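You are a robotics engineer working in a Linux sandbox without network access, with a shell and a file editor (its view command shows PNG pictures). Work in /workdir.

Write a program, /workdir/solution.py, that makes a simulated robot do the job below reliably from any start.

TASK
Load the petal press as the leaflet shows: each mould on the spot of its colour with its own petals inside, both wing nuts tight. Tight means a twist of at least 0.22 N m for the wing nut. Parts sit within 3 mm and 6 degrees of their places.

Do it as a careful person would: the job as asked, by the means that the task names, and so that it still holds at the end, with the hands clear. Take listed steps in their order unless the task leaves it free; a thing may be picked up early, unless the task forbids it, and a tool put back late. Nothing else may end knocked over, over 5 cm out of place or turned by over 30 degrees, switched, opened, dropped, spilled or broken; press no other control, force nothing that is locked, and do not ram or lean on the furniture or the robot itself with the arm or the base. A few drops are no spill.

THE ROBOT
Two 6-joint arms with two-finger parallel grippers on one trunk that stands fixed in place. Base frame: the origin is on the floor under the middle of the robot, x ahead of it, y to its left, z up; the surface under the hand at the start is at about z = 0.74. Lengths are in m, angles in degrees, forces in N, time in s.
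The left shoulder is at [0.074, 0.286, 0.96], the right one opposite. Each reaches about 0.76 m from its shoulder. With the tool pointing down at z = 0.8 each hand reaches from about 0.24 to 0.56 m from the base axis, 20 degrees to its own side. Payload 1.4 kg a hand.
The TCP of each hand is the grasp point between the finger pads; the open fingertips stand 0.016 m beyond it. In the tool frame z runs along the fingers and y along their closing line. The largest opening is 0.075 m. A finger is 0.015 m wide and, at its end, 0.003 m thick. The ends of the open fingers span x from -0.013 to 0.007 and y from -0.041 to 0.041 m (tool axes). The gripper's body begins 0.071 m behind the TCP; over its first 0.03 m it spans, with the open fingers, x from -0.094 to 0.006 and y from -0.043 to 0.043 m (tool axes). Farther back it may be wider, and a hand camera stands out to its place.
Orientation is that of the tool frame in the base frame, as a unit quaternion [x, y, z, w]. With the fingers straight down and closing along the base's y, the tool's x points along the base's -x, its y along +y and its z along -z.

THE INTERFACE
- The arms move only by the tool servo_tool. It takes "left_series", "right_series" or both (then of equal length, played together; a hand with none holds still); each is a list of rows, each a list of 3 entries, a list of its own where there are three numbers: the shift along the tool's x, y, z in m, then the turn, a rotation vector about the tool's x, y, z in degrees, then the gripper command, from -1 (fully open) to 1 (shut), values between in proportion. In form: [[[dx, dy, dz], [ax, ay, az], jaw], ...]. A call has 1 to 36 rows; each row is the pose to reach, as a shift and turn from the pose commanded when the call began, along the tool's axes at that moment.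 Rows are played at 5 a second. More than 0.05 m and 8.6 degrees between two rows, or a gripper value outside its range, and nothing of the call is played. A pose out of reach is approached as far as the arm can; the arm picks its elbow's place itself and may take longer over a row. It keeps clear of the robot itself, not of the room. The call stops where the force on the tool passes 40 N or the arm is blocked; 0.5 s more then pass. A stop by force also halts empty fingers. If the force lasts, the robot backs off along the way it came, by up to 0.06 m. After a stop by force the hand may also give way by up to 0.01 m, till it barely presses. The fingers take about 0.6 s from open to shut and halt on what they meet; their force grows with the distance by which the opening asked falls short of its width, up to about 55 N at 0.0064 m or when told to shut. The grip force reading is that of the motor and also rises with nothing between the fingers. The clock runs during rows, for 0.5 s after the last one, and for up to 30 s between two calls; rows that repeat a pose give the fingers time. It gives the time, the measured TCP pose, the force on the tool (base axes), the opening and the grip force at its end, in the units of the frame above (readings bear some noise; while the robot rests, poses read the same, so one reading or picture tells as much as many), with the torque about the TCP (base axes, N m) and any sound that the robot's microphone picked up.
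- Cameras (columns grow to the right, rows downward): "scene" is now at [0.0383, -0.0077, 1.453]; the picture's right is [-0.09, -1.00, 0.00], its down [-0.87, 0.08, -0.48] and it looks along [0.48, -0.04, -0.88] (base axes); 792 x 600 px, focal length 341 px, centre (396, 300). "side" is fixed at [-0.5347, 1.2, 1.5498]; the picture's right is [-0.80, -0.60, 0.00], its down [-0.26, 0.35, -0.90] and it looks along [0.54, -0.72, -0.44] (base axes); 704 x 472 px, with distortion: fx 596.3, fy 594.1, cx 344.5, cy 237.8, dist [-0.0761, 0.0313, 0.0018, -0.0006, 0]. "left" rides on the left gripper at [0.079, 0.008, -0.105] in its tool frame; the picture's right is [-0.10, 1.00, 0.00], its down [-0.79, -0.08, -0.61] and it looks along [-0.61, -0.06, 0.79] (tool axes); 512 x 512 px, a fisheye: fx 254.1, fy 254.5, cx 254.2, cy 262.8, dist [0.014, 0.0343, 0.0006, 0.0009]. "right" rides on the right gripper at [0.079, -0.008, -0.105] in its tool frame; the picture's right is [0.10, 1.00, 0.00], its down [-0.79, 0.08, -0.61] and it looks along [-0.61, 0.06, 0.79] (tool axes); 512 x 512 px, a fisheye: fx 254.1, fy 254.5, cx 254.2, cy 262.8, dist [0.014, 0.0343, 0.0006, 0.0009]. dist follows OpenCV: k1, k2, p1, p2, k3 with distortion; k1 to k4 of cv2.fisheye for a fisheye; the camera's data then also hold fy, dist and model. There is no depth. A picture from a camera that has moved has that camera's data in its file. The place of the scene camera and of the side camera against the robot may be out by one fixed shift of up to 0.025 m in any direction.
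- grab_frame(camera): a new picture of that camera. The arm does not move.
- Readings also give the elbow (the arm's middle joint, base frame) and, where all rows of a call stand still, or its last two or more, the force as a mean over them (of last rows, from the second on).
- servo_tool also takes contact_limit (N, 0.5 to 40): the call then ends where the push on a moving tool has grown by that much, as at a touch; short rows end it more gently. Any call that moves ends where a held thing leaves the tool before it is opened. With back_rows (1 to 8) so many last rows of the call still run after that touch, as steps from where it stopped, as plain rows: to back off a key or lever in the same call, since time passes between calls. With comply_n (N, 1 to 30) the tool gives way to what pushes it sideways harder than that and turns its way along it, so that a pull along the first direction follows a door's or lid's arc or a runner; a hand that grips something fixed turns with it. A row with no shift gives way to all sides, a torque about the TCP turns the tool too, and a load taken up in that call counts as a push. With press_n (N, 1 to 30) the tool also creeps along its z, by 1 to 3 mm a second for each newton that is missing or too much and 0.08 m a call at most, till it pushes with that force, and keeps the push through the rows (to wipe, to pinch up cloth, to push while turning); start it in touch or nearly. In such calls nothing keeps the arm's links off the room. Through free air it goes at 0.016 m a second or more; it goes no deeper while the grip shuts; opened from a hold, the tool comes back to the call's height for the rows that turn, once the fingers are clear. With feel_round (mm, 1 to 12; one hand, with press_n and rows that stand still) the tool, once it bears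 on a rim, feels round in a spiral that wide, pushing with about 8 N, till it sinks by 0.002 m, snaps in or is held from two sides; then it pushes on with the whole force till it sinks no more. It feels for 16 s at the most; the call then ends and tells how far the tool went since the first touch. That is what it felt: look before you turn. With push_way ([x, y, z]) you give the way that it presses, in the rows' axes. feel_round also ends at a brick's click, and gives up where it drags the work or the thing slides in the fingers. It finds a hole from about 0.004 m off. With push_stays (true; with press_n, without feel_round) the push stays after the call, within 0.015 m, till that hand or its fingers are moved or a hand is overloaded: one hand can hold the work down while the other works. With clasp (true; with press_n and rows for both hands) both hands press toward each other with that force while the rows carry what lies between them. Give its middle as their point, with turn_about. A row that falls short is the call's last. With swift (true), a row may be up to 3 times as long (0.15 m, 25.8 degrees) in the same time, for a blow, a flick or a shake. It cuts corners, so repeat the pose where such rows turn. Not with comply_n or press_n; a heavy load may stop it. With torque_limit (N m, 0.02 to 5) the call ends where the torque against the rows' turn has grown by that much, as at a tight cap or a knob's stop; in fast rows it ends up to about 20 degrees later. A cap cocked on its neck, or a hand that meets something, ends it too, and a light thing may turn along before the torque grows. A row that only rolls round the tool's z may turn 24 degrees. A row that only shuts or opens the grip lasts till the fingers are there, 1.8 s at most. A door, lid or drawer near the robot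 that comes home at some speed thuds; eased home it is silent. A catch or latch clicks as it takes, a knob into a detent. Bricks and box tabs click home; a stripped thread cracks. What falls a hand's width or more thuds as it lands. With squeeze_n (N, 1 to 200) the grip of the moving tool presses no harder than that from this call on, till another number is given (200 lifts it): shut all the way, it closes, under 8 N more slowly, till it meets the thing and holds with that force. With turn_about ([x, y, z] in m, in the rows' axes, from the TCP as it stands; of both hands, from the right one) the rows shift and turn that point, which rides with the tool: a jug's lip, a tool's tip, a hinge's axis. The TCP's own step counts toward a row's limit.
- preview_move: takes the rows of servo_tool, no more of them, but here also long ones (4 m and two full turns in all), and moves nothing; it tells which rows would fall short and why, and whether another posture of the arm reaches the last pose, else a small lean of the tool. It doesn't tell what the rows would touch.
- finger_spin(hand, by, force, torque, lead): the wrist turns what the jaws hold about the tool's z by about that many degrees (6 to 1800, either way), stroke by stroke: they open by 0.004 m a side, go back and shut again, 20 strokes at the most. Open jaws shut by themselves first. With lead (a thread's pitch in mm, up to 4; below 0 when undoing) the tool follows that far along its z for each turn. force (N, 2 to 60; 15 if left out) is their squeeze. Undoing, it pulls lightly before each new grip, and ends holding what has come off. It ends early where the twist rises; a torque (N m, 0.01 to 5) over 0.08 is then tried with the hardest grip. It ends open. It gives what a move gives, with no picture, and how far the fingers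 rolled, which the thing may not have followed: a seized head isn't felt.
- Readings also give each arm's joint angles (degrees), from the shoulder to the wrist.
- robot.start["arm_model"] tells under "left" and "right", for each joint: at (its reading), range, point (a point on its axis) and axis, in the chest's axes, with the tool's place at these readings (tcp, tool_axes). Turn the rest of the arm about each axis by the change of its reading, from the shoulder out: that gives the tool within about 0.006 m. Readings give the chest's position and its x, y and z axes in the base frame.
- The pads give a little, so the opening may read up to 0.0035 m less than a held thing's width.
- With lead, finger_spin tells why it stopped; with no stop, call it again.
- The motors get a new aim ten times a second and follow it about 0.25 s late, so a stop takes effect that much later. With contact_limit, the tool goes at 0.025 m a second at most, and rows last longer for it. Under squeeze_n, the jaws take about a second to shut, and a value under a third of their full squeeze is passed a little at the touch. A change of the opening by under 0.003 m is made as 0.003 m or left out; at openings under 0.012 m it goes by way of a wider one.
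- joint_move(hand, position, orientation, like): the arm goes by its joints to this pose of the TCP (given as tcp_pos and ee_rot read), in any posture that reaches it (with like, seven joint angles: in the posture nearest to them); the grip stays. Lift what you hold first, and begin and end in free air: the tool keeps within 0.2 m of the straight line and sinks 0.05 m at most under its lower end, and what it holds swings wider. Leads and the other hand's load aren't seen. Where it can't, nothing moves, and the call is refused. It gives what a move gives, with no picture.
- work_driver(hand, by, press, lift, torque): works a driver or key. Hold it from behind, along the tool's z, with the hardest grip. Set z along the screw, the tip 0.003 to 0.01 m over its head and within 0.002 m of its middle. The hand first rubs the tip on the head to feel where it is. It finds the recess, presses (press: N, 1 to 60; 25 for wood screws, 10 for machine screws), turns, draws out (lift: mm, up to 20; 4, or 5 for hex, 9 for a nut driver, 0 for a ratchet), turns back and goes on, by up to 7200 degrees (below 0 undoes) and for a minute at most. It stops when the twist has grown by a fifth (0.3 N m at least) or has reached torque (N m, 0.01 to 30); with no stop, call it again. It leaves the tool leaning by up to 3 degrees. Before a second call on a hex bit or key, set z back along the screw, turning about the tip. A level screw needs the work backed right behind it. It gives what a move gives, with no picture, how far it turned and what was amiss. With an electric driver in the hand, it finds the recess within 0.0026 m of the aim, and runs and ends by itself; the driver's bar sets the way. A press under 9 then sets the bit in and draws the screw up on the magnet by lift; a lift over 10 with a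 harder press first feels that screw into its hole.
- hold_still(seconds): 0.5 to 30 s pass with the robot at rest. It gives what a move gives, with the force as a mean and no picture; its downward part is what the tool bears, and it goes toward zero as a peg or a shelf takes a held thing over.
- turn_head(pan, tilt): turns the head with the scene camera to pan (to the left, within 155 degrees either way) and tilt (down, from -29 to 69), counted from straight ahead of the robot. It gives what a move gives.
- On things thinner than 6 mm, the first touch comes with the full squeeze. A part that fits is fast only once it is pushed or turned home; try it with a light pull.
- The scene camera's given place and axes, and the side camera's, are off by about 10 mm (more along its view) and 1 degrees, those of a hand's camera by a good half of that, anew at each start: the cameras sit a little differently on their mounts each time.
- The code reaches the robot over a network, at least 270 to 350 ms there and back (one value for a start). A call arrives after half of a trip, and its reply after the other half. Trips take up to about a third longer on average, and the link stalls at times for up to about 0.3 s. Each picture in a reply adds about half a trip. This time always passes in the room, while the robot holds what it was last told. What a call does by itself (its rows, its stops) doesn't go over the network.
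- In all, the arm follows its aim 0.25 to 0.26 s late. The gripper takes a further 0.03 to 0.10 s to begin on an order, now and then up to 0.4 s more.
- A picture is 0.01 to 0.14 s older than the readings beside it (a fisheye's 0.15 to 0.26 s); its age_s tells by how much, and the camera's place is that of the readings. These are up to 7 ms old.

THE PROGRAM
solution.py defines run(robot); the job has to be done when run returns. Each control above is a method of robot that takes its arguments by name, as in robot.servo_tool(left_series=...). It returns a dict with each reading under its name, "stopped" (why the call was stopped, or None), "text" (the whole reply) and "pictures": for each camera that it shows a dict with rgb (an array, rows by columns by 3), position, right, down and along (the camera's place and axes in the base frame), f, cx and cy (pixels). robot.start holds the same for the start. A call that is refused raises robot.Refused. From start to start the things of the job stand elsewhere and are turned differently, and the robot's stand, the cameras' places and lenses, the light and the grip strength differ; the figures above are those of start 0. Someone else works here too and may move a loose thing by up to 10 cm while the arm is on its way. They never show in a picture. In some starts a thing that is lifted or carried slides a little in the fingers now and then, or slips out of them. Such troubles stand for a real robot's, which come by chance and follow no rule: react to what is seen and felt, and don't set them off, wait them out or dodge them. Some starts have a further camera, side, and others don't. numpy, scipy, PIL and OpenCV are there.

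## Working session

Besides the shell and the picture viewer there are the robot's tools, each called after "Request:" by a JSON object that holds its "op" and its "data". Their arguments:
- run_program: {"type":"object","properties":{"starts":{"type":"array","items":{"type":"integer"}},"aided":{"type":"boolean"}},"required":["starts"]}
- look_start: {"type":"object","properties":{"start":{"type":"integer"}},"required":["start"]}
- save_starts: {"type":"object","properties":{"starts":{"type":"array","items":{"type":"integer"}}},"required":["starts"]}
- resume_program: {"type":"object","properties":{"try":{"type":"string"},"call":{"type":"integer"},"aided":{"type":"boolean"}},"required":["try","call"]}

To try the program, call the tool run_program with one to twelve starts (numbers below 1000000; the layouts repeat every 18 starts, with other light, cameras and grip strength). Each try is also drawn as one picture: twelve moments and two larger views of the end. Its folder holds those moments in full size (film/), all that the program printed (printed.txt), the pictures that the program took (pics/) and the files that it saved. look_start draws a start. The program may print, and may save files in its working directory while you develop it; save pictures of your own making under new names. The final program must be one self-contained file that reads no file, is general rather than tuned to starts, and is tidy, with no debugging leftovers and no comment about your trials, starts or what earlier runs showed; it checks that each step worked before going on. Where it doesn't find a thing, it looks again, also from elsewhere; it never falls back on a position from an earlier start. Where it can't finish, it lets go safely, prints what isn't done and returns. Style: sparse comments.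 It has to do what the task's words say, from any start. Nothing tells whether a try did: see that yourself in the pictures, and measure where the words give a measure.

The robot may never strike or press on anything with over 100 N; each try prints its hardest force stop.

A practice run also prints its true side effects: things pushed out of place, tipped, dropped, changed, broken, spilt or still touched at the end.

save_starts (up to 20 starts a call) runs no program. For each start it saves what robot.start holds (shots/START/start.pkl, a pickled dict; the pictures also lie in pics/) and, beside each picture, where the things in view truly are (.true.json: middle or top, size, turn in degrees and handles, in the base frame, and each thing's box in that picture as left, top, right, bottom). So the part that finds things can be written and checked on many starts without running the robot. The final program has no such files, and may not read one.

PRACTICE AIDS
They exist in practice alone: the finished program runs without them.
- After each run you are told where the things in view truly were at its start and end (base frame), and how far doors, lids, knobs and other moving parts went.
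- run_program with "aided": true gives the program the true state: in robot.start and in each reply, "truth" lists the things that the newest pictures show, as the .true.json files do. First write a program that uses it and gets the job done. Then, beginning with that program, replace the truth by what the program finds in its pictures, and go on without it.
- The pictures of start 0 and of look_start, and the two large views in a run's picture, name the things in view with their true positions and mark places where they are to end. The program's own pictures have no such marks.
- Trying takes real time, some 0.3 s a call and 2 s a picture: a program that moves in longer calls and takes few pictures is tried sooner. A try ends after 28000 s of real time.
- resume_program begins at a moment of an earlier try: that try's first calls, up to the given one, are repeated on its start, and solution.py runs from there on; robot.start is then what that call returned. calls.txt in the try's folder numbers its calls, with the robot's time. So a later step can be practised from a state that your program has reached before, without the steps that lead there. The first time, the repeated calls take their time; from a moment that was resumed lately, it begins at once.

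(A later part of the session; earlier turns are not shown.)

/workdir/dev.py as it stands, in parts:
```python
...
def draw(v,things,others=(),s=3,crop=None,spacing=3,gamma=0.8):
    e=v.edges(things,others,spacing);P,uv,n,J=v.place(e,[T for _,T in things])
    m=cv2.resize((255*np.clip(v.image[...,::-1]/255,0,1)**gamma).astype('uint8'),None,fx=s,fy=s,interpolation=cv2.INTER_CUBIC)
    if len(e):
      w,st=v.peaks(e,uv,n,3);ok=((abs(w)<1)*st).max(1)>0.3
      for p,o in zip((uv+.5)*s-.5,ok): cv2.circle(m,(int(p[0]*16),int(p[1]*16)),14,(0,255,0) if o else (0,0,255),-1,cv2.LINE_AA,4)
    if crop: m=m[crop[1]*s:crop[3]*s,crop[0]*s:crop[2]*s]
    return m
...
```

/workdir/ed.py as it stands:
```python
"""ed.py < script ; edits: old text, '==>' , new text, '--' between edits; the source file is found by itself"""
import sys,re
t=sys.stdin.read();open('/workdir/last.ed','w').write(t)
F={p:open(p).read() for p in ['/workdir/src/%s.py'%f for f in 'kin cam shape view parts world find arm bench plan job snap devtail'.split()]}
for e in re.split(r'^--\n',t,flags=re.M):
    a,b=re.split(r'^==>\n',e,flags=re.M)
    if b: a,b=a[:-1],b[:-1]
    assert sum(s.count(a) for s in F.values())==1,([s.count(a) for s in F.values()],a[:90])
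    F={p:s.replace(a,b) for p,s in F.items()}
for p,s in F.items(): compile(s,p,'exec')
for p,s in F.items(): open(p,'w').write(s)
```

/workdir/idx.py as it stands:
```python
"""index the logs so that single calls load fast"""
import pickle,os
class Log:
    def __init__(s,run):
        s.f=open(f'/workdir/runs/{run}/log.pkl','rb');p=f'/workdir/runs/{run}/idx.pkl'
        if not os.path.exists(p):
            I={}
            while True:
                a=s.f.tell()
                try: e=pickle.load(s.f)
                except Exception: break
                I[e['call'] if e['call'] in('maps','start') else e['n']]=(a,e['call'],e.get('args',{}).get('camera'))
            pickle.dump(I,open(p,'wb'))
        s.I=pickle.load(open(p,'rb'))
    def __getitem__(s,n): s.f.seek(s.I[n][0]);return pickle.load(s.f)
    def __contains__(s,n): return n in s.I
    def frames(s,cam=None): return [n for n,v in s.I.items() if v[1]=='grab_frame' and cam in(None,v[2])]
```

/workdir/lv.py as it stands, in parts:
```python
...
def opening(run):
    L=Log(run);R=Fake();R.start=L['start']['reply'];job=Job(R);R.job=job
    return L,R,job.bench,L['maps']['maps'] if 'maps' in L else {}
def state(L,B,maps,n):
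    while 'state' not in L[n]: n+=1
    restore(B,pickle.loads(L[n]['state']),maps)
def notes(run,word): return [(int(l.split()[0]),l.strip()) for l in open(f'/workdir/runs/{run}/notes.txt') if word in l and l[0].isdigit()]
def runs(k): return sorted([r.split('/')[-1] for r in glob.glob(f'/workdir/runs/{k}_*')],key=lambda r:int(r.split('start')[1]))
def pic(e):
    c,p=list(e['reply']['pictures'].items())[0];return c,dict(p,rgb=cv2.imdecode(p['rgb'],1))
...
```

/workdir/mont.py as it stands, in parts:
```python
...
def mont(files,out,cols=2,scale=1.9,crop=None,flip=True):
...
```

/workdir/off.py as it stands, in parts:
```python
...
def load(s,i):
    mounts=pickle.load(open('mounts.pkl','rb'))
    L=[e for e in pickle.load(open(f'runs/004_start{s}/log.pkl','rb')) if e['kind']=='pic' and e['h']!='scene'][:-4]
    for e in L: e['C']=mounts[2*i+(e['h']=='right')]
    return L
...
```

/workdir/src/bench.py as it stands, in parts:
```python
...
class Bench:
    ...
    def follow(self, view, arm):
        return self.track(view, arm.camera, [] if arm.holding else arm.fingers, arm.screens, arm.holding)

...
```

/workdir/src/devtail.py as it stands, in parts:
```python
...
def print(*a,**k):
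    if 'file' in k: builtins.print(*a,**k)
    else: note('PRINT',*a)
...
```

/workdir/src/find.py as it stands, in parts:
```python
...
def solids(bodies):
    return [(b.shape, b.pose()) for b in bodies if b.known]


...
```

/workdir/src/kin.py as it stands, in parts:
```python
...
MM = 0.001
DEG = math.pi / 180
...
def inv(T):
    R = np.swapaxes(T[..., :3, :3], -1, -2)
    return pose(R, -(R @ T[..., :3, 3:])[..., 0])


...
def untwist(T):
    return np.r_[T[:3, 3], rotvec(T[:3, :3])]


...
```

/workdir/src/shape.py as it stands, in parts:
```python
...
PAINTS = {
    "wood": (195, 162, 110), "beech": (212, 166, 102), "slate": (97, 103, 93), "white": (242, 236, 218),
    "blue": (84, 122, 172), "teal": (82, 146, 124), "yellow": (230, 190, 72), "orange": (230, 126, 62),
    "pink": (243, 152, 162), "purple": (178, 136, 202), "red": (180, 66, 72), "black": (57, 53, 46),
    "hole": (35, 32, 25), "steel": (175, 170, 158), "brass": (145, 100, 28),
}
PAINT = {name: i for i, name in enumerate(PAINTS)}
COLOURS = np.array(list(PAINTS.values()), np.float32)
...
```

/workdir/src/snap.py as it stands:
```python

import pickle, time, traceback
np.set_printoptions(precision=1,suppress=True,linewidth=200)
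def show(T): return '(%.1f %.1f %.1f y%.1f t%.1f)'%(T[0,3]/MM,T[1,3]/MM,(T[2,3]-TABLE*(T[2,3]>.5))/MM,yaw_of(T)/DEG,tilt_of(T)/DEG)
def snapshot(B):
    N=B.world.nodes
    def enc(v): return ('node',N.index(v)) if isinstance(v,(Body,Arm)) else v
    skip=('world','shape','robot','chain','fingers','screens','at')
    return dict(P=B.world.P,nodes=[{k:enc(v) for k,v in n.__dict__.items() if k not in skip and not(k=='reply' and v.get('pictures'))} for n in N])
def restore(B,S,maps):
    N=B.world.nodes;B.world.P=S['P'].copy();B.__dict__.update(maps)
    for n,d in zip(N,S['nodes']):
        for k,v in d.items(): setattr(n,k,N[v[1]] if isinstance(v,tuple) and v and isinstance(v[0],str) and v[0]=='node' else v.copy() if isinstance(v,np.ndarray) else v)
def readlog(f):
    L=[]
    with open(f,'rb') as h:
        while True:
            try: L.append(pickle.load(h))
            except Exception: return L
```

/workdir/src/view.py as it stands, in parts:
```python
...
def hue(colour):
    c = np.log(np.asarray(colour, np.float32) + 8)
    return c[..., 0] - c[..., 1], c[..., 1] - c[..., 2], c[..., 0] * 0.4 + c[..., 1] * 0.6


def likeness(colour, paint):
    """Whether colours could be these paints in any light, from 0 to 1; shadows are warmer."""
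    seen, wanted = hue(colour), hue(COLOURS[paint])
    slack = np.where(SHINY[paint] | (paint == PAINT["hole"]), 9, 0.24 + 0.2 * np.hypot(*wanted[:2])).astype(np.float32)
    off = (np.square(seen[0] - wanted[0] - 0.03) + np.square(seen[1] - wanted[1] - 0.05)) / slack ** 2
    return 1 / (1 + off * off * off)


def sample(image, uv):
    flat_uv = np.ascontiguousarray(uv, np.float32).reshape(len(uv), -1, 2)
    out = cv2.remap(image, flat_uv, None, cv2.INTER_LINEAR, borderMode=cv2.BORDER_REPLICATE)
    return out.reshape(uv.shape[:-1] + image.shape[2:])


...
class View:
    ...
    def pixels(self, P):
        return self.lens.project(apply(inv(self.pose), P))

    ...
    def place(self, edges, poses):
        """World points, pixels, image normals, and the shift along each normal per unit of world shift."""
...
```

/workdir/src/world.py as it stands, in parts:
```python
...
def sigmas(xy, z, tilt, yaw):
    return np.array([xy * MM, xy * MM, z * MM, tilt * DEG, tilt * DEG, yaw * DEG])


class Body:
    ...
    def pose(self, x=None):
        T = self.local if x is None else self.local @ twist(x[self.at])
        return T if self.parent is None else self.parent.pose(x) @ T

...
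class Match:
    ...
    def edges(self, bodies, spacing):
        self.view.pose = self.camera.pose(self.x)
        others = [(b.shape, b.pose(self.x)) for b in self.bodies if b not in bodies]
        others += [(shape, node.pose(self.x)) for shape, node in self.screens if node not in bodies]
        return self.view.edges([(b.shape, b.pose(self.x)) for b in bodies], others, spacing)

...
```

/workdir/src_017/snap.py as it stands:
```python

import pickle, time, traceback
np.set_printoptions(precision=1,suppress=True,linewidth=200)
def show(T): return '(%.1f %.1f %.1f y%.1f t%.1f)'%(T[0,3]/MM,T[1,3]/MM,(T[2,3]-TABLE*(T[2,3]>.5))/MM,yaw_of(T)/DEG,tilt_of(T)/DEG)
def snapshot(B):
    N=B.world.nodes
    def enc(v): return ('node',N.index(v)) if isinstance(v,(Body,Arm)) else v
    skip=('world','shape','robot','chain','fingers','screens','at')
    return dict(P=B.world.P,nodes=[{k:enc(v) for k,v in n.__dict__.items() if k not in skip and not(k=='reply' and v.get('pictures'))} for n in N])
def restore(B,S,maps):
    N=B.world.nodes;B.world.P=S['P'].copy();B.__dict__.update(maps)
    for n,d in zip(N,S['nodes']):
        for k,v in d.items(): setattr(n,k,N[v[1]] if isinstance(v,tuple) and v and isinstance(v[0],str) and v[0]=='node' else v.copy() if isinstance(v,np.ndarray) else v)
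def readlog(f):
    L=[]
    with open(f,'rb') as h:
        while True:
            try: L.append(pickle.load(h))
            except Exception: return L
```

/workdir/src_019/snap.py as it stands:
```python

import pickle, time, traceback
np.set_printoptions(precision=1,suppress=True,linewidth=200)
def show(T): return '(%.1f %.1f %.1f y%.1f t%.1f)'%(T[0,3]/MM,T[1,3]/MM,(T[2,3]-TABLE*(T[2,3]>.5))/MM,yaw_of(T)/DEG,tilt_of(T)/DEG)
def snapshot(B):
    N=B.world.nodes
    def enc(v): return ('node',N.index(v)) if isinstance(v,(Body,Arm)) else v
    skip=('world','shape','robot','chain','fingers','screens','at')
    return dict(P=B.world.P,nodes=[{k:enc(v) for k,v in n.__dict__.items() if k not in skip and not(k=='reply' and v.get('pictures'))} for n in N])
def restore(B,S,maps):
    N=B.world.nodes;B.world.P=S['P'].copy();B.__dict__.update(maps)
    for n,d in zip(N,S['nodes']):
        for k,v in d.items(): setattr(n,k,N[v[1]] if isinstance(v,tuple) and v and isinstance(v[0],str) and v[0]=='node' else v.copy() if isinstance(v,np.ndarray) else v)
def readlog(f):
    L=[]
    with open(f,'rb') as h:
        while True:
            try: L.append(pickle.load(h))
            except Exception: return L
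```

View /workdir/a.png

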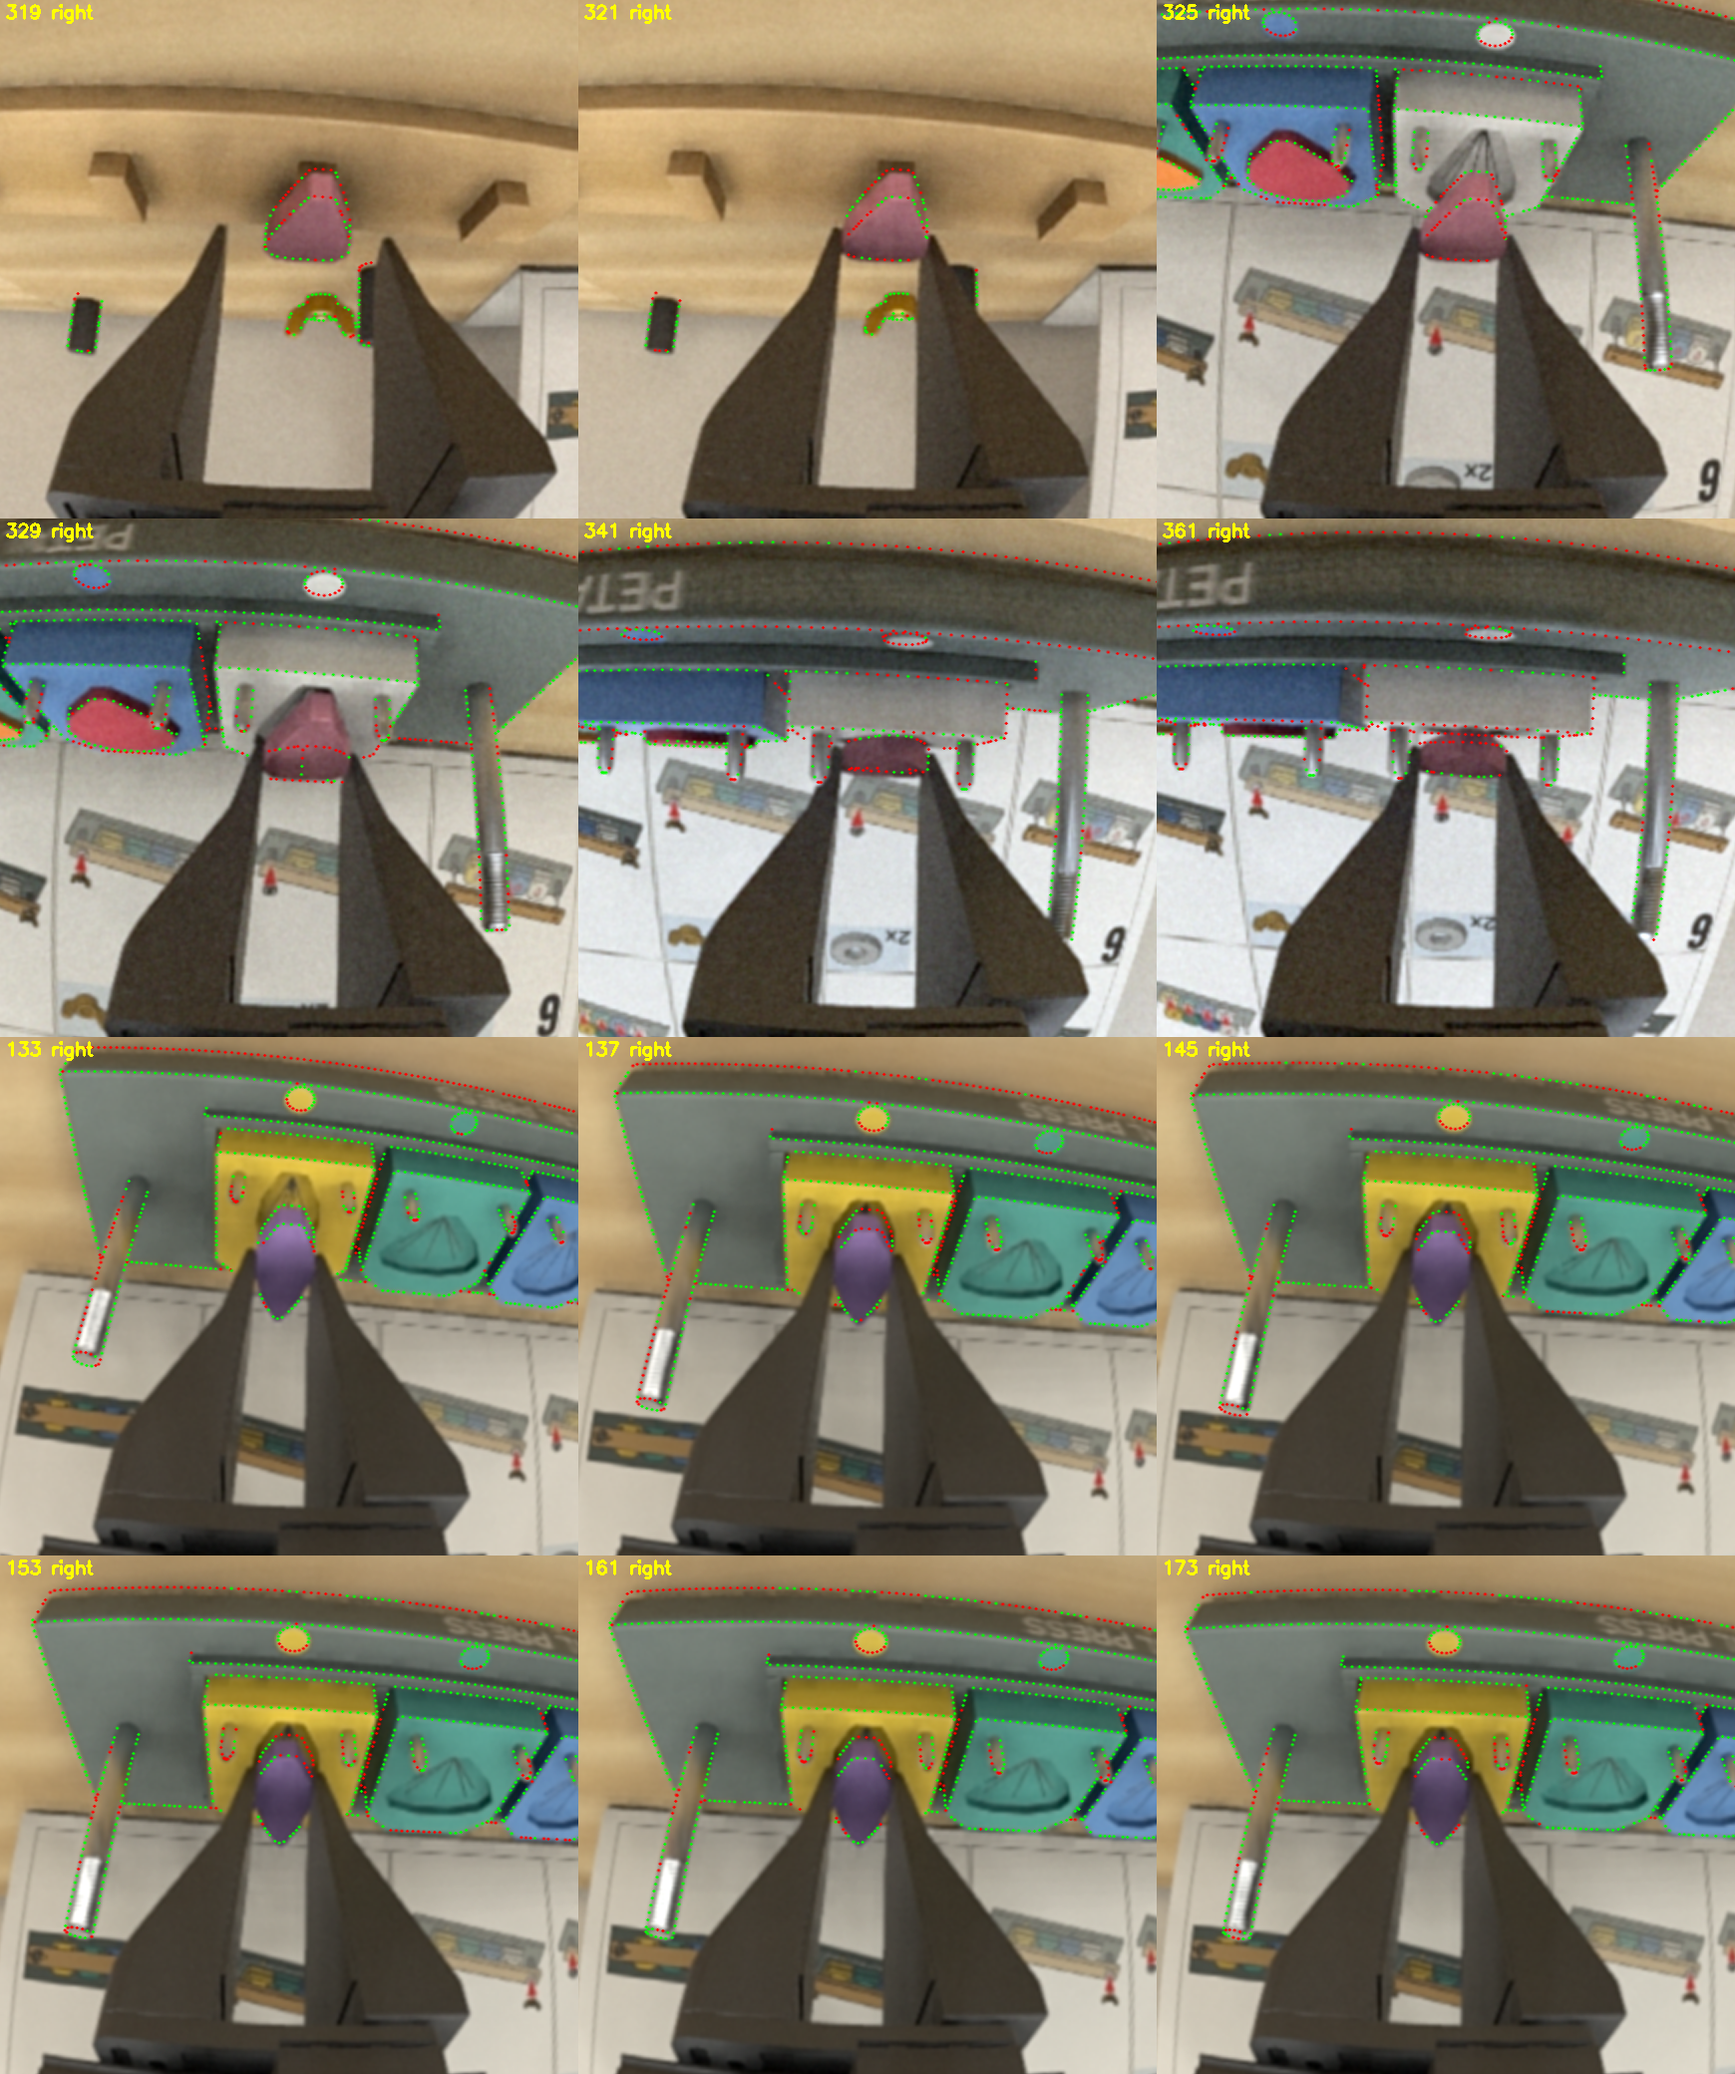

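```bash
cd /workdir && cat > an70.py <<'E'
from lv import *
for k in sys.argv[1:]:
  for run in runs(k):
    N=notes(run,'regain')
    if not N: continue
    L,R,B,maps=opening(run)
    for n,l in N:
        if n+1 not in L: continue
        state(L,B,maps,n);a=[a for a in B.arms if a.holding]
        if not a: continue
        b=a[0].holding;T0=b.local.copy()
        state(L,B,maps,n+1)
        if a[0].holding is not b: print(run,n,b.name,l.split()[-1],round(b.support,2),'released');continue
        x=untwist(inv(T0)@b.local)
        print(run,n,b.name[:12],l.split()[-1],round(b.support,2),np.round(x[:3]/MM,1),np.round(x[3:]/DEG,1))
E
python an70.py 017 019 | awk '{print}' | cut -c5-110 | head -90; python an70.py 017 019 | wc -l
```

```text
start36 239 pink petal s 0.4 0.39 [ 0. -0.  0.] [ 0. -0.  0.]
start36 241 pink petal s 0.4 0.42 [-0.3 -1.1  0.6] [-1.6  0.2 -0.4]
start36 255 pink petal stack 0.5 0.46 released
start37 218 purple petal 0.41 0.43 [ 0.6  0.1 -0.3] [-0.  -2.6 -0.2]
start37 457 washer 1 0.44 0.63 [0.2 0.2 0.3] [-0.1  3.2 -0. ]
start38 232 purple petal 0.49 0.72 [-0.1 -0.2  0.6] [-2.8  0.   3. ]
start38 332 pink petal s 0.3 0.44 [-0.1 -0.2 -0.9] [-0.9 -0.   1.3]
start38 334 pink petal s 0.31 0.09 [-0.  0. -0.] [ 0.  0. -0.]
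start38 336 pink petal s 0.41 0.27 [-0.  0. -0.] [ 0.  0. -0.]
start38 340 pink petal s 0.29 0.24 [-0. -0.  0.] [-0.  0. -0.]
start38 344 pink petal stack 0.33 0.5 released
start38 367 white lid 0.5 0.5 [ 0.  -0.1 -0.2] [-0.3  0.   0.2]
start38 392 blue lid 0.32 0.32 released
start39 177 teal lower m 0.45 0.67 [-0.7  0.1 -0.1] [0.1 0.8 0.1]
start41 227 pink petal s 0.38 0.37 [-0.  0. -0.] [-0. -0.  0.]
start44 245 pink petal s 0.31 0.54 [ 0.3 -0.6 -0.1] [-0.5 -0.1  1.3]
start45 232 pink petal s 0.47 0.56 [ 0.1 -0.5  0.2] [-0.5 -0.3  0.7]
start46 243 pink petal s 0.32 0.67 [0.4 1.3 2.8] [1.2 0.1 1.7]
start48 35 blue lower m 0.49 0.67 [0.4 0.1 0.5] [ 0.2 -1.1 -0. ]
start48 39 blue lower m 0.48 0.6 [ 0.2  0.  -0.3] [ 0.1 -0.   0.1]
start48 203 purple petal 0.23 0.81 [-0.3  0.  -0.3] [0.7 0.  3.6]
start48 623 washer 1 0.49 0.66 [ 0.1  0.1 -0.5] [-0.   3.7  0.1]
start49 168 purple petal 0.07 0.8 [ 0.1 -0.   0.1] [-1.6 -0.  -4.2]
start49 290 pink petal s 0.49 0.48 [ 0.1 -0.3 -0.3] [-0.8 -0.1  0.1]
start51 233 pink petal s 0.38 0.39 [ 0. -0.  0.] [-0. -0. -0.]
start57 196 pink petal s 0.45 0.45 [-0.8 -0.5 -0.4] [-1.8 -0.1 -0.6]
start57 198 pink petal s 0.34 0.29 [ 0. -0.  0.] [-0. -0.  0.]
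start58 264 pink petal s 0.45 0.44 [ 0.3 -0.1  0.2] [-1.1 -0.1  1. ]
start58 266 pink petal s 0.45 0.41 [-0.  -0.5 -0.6] [-0.7 -0.1 -0.4]
start58 272 pink petal stack 0.46 0.46 released
start65 255 pink petal s 0.43 0.52 [ 0.  -0.1  0. ] [-1.4 -0.  -0.7]
start65 257 pink petal s 0.39 0.35 [ 0. -0.  0.] [-0. -0.  0.]
start65 259 pink petal s 0.47 0.65 [-0.1 -1.   0.9] [ 0.6  0.  -0.2]
start68 275 pink petal s 0.27 0.33 [-0.  0. -0.] [ 0. -0. -0.]
start70 211 purple petal 0.29 0.87 [-0.3  0.3 -0.5] [-1.6 -0.   5.8]
start70 351 pink petal s 0.49 0.5 [ 0.7 -0.  -0.7] [-0.1 -3.2  1.6]
start71 206 purple petal stack 0.11 0.45 released
start71 294 pink petal s 0.44 0.52 [-0.  -0.3 -0.2] [-1.6 -0.2  1.6]
start71 296 pink petal s 0.3 0.31 [ 0. -0.  0.] [-0. -0. -0.]
start71 298 pink petal stack 0.46 0.51 released
start76 36 teal lower m 0.48 0.46 [-0.1  0.4 -1.1] [ 0.7 -0.1  0.1]
start76 278 pink petal s 0.47 0.51 [0.1 0.3 0.5] [ 0.8 -0.1  0.7]
start76 280 pink petal s 0.32 0.31 [ 0. -0.  0.] [0. 0. 0.]
start78 131 teal lower m 0.5 0.64 [ 0.7  0.2 -0.2] [ 0.1 -1.   1.1]
start78 285 pink petal s 0.37 0.55 [ 0.3 -0.7  0.3] [ 0.1 -0.2  1.2]
start83 192 red petal st 0.48 0.7 [ 0.4  0.5 -0.3] [1.1 0.1 4.8]
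start83 246 pink petal s 0.38 0.49 [-0.4  0.4  0.8] [ 0.8  0.  -1.3]
start83 248 pink petal s 0.27 0.42 [ 0.4 -0.6 -0.1] [-0.8 -0.2  1.3]
start83 250 pink petal s 0.49 0.48 [-0.4 -0.3  0.5] [ 0.6 -0.1 -1.3]
start83 254 pink petal s 0.45 0.54 [-0.  -0.5  0.6] [ 0.5  0.  -0.3]
start83 258 pink petal s 0.33 0.41 [ 0. -0.  0.] [-0.  0.  0.]
start83 262 pink petal s 0.34 0.35 [ 0. -0.  0.] [-0. -0.  0.]
start83 270 pink petal s 0.32 0.26 [ 0.  0. -0.] [-0. -0.  0.]
start86 325 pink petal s 0.43 0.4 [-0.1  0.1  0.2] [-0.5 -0.   0. ]
start86 327 pink petal s 0.34 0.26 [ 0.  0. -0.] [ 0. -0. -0.]
start86 333 pink petal s 0.26 0.43 [-0.1 -0.  -1.1] [-1.  -0.1 -0.2]
start86 337 pink petal s 0.34 0.48 [-0.2 -0.8 -0.5] [ 0.2 -0.  -0.6]
start86 353 pink petal s 0.4 0.57 [ 0.3 -0.9  0.1] [-1.6 -0.1  0.7]
start86 361 pink petal s 0.47 0.47 [ 0.1 -0.7  0.2] [ 0.3 -0.1  0.2]
start86 390 pink petal s 0.28 0.64 [-1.  -0.1  0.3] [-0.2  4.5 -1.5]
start86 392 pink petal s 0.47 0.5 [ 0.6 -0.1  0. ] [ 0.  -1.6 -1.5]
61
```

```bash
cd /workdir && grep -n "PAINTS = " -A8 src/*.py | head -14; sed -n 110,175p src/world.py; cat > an71.py <<'E'
from lv import *
ims=[]
for run,n in [('017_start36',239),('017_start38',334),('017_start38',340),('019_start57',198),('019_start65',257),('019_start68',275),('019_start71',296),('019_start83',262),('019_start86',321),('019_start86',327)]:
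    L,R,B,maps=opening(run);c,p=pic(L[n]);v=View(p);state(L,B,maps,n+1);a=B.arms[c=='right'];v.pose=a.camera.pose();b=B.petals[0]
    sc=[(sh,nd.pose()) for sh,nd in a.screens]
    e=v.edges([(b.shape,b.pose())],solids([o for o in B.parts if o is not b])+sc,2)
    P,uv,nrm,J=v.place(e,[b.pose()])
    col=sample(v.image,uv-2.5*nrm);lk=likeness(col,e.inner)
    print(run,n,len(e),'inner edges',round((e.inner==e.outer).mean(),2),'like',np.round(np.percentile(lk,[10,30,50,90]),2),'hue',np.round(np.median(np.array(hue(col)),1),2),np.round(np.array(hue(COLOURS[PAINT['pink']])),2))
    u=v.pixels(b.pose()[:3,3][None])[0].astype(int);h=45
    cr=(u[0]-h,u[1]-h,u[0]+h,u[1]+h)
    ims.append(draw(v,solids(B.parts),sc,4,cr))
mont(ims,'a.png',5,1,flip=False)
E
python an71.py 2>&1 | cat
```

```text
src/shape.py:5:PAINTS = {
src/shape.py-6-    "wood": (195, 162, 110), "beech": (212, 166, 102), "slate": (97, 103, 93), "white": (242, 236, 218),
src/shape.py-7-    "blue": (84, 122, 172), "teal": (82, 146, 124), "yellow": (230, 190, 72), "orange": (230, 126, 62),
src/shape.py-8-    "pink": (243, 152, 162), "purple": (178, 136, 202), "red": (180, 66, 72), "black": (57, 53, 46),
src/shape.py-9-    "hole": (35, 32, 25), "steel": (175, 170, 158), "brass": (145, 100, 28),
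src/shape.py-10-}
src/shape.py-11-PAINT = {name: i for i, name in enumerate(PAINTS)}
src/shape.py-12-COLOURS = np.array(list(PAINTS.values()), np.float32)
src/shape.py-13-SHINY = np.isin(np.arange(len(PAINTS)), [PAINT["steel"], PAINT["brass"]])
        self.P = (P + P.T) / 2


class Match:
    """Brings the modelled edges onto one picture; x is the correction of the world found so far."""

    def __init__(self, world, view, camera, bodies, screens=()):
        self.world, self.view, self.camera, self.bodies, self.screens = world, view, camera, bodies, screens
        self.x = np.zeros(len(world.P))
        self.P = world.P.copy()

    def model(self, x, bodies):
        return self.camera.pose(x), [b.pose(x) for b in bodies]

    def edges(self, bodies, spacing):
        self.view.pose = self.camera.pose(self.x)
        others = [(b.shape, b.pose(self.x)) for b in self.bodies if b not in bodies]
        others += [(shape, node.pose(self.x)) for shape, node in self.screens if node not in bodies]
        return self.view.edges([(b.shape, b.pose(self.x)) for b in bodies], others, spacing)

    def search(self, bodies, spacing, least=1.2, rounds=4):
        """Tries a grid along the most uncertain directions, as long as these shift the edges by pixels."""
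        for _ in range(rounds):
            edges = self.edges(bodies, spacing)
            if len(edges) < 8:
                return
            plain = (edges.inner != edges.outer) & ~edges.shiny
            edges = edges[plain] if plain.sum() > 40 else edges
            edges = edges[::len(edges) // 160 + 1]
            eye, poses = self.model(self.x, bodies)
            P, uv, normal, J = self.view.place(edges, poses)
            eye, own = eye[:3, 3], self.camera.link()
            links = np.array([lever(b.link(), T[:3, 3], eye) - own for b, T in zip(bodies, poses)])
            G = (np.concatenate([J, np.cross((P - eye)[:, None], J)], 2) @ links[edges.owner]).reshape(-1, len(self.x))
            root = np.linalg.cholesky(self.P)
            M = G @ root
            size, way = np.linalg.eigh(M.T @ M / len(edges))
            size, way = np.sqrt(size[-3:]), root @ way[:, -3:]
            if size[-1] < least:
                return
            step = max(1.5, (np.prod(6.5 * size + 2) / 2500) ** (1 / 3))
            trials = grid(*[span(3.2, step / s) for s in size])
            moved = (uv + (trials @ (G @ way).T).reshape(len(trials), -1, 2)).astype(np.float32)
            fits = self.view.contrast(edges, moved, normal.astype(np.float32), max(1.8, 0.9 * step))
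            score = fits @ edges.weight / edges.weight.sum() - 0.006 * (trials ** 2).sum(1)
            self.x = self.x + way @ trials[score.argmax()]
            self.P = self.P - way * (size ** 2 / (size ** 2 + (0.65 * step) ** 2)) @ way.T

    def fit(self, bodies, spacing=4.0, windows=(3, 2, 1.4, 1, 0.8, 0.7)):
        """Returns the share of the edge samples that the picture confirms."""
        edges = self.edges(bodies, spacing)
        for b in bodies:
            b.seen, b.support = 0, 0.0
        if len(edges) < 6:
            return 0.0
        links = [node.link() for node in (self.camera, *bodies)]
        self.x, H, good = self.view.fit(edges, lambda x: self.model(x, bodies), links,
                                        np.linalg.inv(self.world.P) * World.NOISE, self.x, windows)
        self.P = np.linalg.inv(H) * World.NOISE
        for i in np.unique(edges.owner):
            mine = edges.owner == i
            bodies[i].seen, bodies[i].support = mine.sum(), np.average(good[mine], weights=edges.weight[mine])
        return np.average(good, weights=edges.weight)
017_start36 239 62 inner edges 0.26 like [1. 1. 1. 1.] hue [ 0.4 -0.   4.7] [ 0.4 -0.1  5.3]
017_start38 334 73 inner edges 0.37 like [1. 1. 1. 1.] hue [ 0.4 -0.1  4.7] [ 0.4 -0.1  5.3]
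017_start38 340 73 inner edges 0.37 like [1. 1. 1. 1.] hue [ 0.4 -0.1  4.6] [ 0.4 -0.1  5.3]
019_start57 198 69 inner edges 0.32 like [1. 1. 1. 1.] hue [ 0.5 -0.   4.8] [ 0.4 -0.1  5.3]
019_start65 257 69 inner edges 0.32 like [1. 1. 1. 1.] hue [ 0.5 -0.   4.7] [ 0.4 -0.1  5.3]
019_start68 275 78 inner edges 0.38 like [1. 1. 1. 1.] hue [ 0.5 -0.   4.8] [ 0.4 -0.1  5.3]
019_start71 296 76 inner edges 0.38 like [1. 1. 1. 1.] hue [ 0.4 -0.   4.7] [ 0.4 -0.1  5.3]
019_start83 262 67 inner edges 0.28 like [1. 1. 1. 1.] hue [ 0.5 -0.1  4.5] [ 0.4 -0.1  5.3]
019_start86 321 74 inner edges 0.38 like [1. 1. 1. 1.] hue [0.5 0.1 4.6] [ 0.4 -0.1  5.3]
019_start86 327 73 inner edges 0.38 like [1. 1. 1. 1.] hue [ 0.5 -0.   4.7] [ 0.4 -0.1  5.3]
```

View /workdir/a.png

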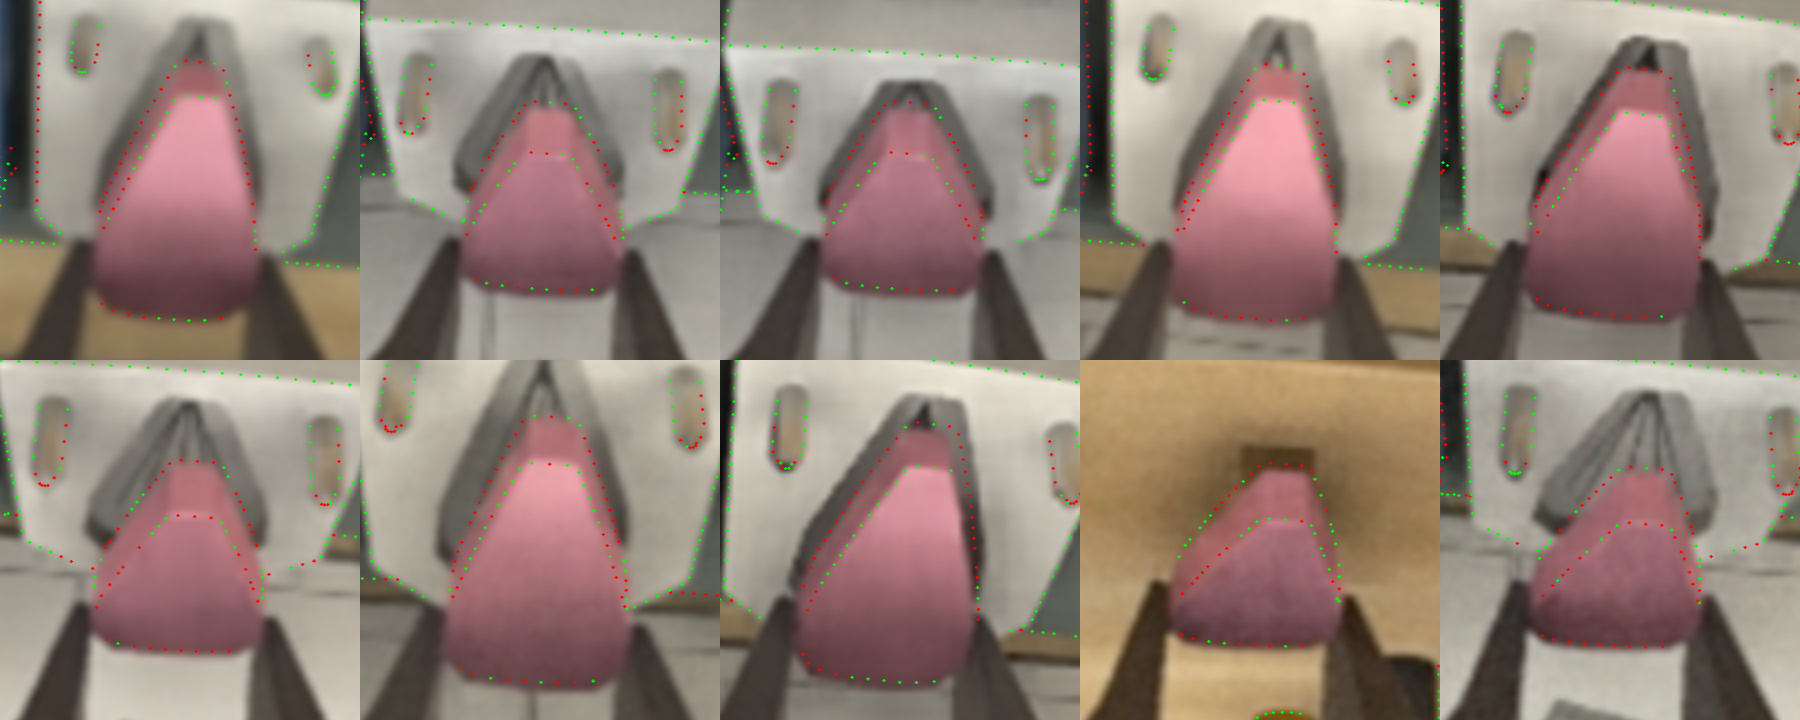

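```bash
cd /workdir && python ed.py <<'E'
        spread = 900 * np.eye(3) + 0.04 * (a[:, :, None] * a[:, None] + b[:, :, None] * b[:, None])
==>
        spread = 900 * np.eye(3) + 0.04 * (a[:, :, None] * a[:, None] + b[:, :, None] * b[:, None])
        by_hue = VIVID[inner] & (inner != outer)
        spread[by_hue] += self.HUE * ((b[:, :, None] * b[:, None])[by_hue] + self.GREY ** 2)
--
    DIMMEST = 0.4
==>
    HUE, GREY = 0.3, 150
    DIMMEST = 0.4
--
SHINY = np.isin(np.arange(len(PAINTS)), [PAINT["steel"], PAINT["brass"]])
==>
SHINY = np.isin(list(PAINTS), ["steel", "brass"])
VIVID = np.isin(list(PAINTS), ["pink", "purple", "red", "orange"])
E
cat > an72.py <<'E'
from lv import *
import dev,collections
dev.note=lambda *a:None
note=dev.note
S=collections.defaultdict(list)
V=[(0,0),(0.3,150),(0.12,150)]
for run in runs(sys.argv[1])[int(sys.argv[2])::2]:
    L,R,B,maps=opening(run)
    N=[(n,l) for n,l in notes(run,'petal stack') if l.split()[2] in('pick','took','held','PECK','INSPECT')]
    for n,l in N:
        kind,col=l.split()[2:4]
        if n+1 not in L or L[n]['call']!='grab_frame': continue
        c,p=pic(L[n]);v=View(p);row=[]
        for h in V:
            View.HUE,View.GREY=h
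            state(L,B,maps,n);a=B.arms[c=='right'];b=[b for b in B.petals if b.paint==col][0]
            B.follow(v,a);row.append((b.support,inv(a.camera.pose())@b.pose()))
        S[col,kind].append([r[0] for r in row]+list(untwist(inv(row[0][1])@row[1][1])/sigmas(1,1,1,1)))
pickle.dump(dict(S),open('s72_%s.pkl'%sys.argv[2],'wb'))
E
(timeout 560 python an72.py 019 0 >/dev/null & timeout 560 python an72.py 019 1 > /dev/null; wait); python - <<'E'
import pickle,numpy as np
np.set_printoptions(precision=2,suppress=True,linewidth=200)
A,B=[pickle.load(open('/workdir/s72_%d.pkl'%i,'rb')) for i in (0,1)]
for k in sorted(A):
    X=np.array(A[k]+B[k]);print(k,len(X),'mean',X[:,:3].mean(0),'p10',np.percentile(X[:,:3],10,axis=0),'shift',X[:,3:].mean(0),X[:,3:6].std(0))
E
```

```text
('orange', 'INSPECT') 15 mean [0.93 0.93 0.93] p10 [0.83 0.83 0.83] shift [-0.01 -0.02  0.05  0.1   0.07 -0.1 ] [0.05 0.04 0.06]
('orange', 'PECK') 33 mean [0.91 0.96 0.95] p10 [0.83 0.91 0.88] shift [ 0.    0.02  0.05  0.04 -0.   -0.  ] [0.02 0.03 0.08]
('orange', 'held') 12 mean [0.84 0.88 0.88] p10 [0.77 0.83 0.82] shift [ 0.    0.    0.01  0.01  0.02 -0.01] [0.01 0.02 0.08]
('orange', 'pick') 18 mean [0.75 0.93 0.93] p10 [0.68 0.88 0.88] shift [ 0.02  0.04  0.06  0.01 -0.01  0.03] [0.1  0.08 0.04]
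('orange', 'took') 12 mean [0.75 0.87 0.88] p10 [0.59 0.81 0.82] shift [ 0.07  0.09  0.04 -0.01 -0.   -0.03] [0.17 0.11 0.02]
('pink', 'INSPECT') 20 mean [0.9  0.94 0.93] p10 [0.77 0.9  0.9 ] shift [ 0.   -0.    0.03  0.05  0.01 -0.02] [0.07 0.07 0.05]
('pink', 'PECK') 50 mean [0.61 0.84 0.78] p10 [0.39 0.71 0.49] shift [ 0.    0.29 -0.13  0.54 -0.   -0.01] [0.16 0.65 1.03]
('pink', 'held') 14 mean [0.53 0.88 0.8 ] p10 [0.43 0.8  0.68] shift [-0.02  0.05  0.31  0.16  0.06 -0.11] [0.09 0.04 0.36]
('pink', 'pick') 27 mean [0.64 0.88 0.87] p10 [0.51 0.71 0.7 ] shift [ 0.02  0.2  -0.01 -0.01 -0.13 -0.03] [0.14 0.2  0.33]
('pink', 'took') 14 mean [0.56 0.91 0.91] p10 [0.44 0.86 0.84] shift [-0.05  0.25  0.09  0.12 -0.01 -0.02] [0.22 0.24 0.07]
('purple', 'INSPECT') 15 mean [0.85 0.85 0.85] p10 [0.76 0.77 0.77] shift [-0.01 -0.04  0.03 -0.03  0.07  0.03] [0.02 0.06 0.04]
('purple', 'PECK') 37 mean [0.78 0.76 0.75] p10 [0.62 0.53 0.5 ] shift [ 0.   -0.    0.02 -0.07  0.02  0.02] [0.02 0.02 0.08]
('purple', 'held') 13 mean [0.77 0.74 0.73] p10 [0.53 0.56 0.55] shift [-0.   -0.01  0.06  0.04 -0.01  0.01] [0.01 0.02 0.16]
('purple', 'pick') 19 mean [0.92 0.95 0.95] p10 [0.88 0.91 0.91] shift [-0.01  0.02  0.05  0.01 -0.01  0.01] [0.02 0.04 0.05]
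('purple', 'took') 13 mean [0.91 0.95 0.94] p10 [0.83 0.92 0.92] shift [-0.01  0.02  0.03  0.01  0.   -0.03] [0.03 0.03 0.04]
('red', 'INSPECT') 15 mean [0.89 0.91 0.91] p10 [0.81 0.83 0.83] shift [-0.   -0.04  0.04  0.11  0.11 -0.02] [0.03 0.1  0.04]
('red', 'PECK') 33 mean [0.86 0.88 0.87] p10 [0.72 0.76 0.74] shift [ 0.    0.   -0.03 -0.07 -0.    0.  ] [0.01 0.03 0.05]
('red', 'held') 12 mean [0.85 0.88 0.88] p10 [0.65 0.65 0.65] shift [-0.01 -0.   -0.09 -0.06  0.    0.06] [0.02 0.01 0.04]
('red', 'pick') 19 mean [0.82 0.94 0.94] p10 [0.7  0.89 0.89] shift [-0.01  0.03 -0.03  0.    0.   -0.03] [0.02 0.03 0.03]
('red', 'took') 12 mean [0.88 0.91 0.9 ] p10 [0.77 0.83 0.83] shift [-0.01  0.   -0.06 -0.03  0.    0.05] [0.03 0.06 0.04]
```

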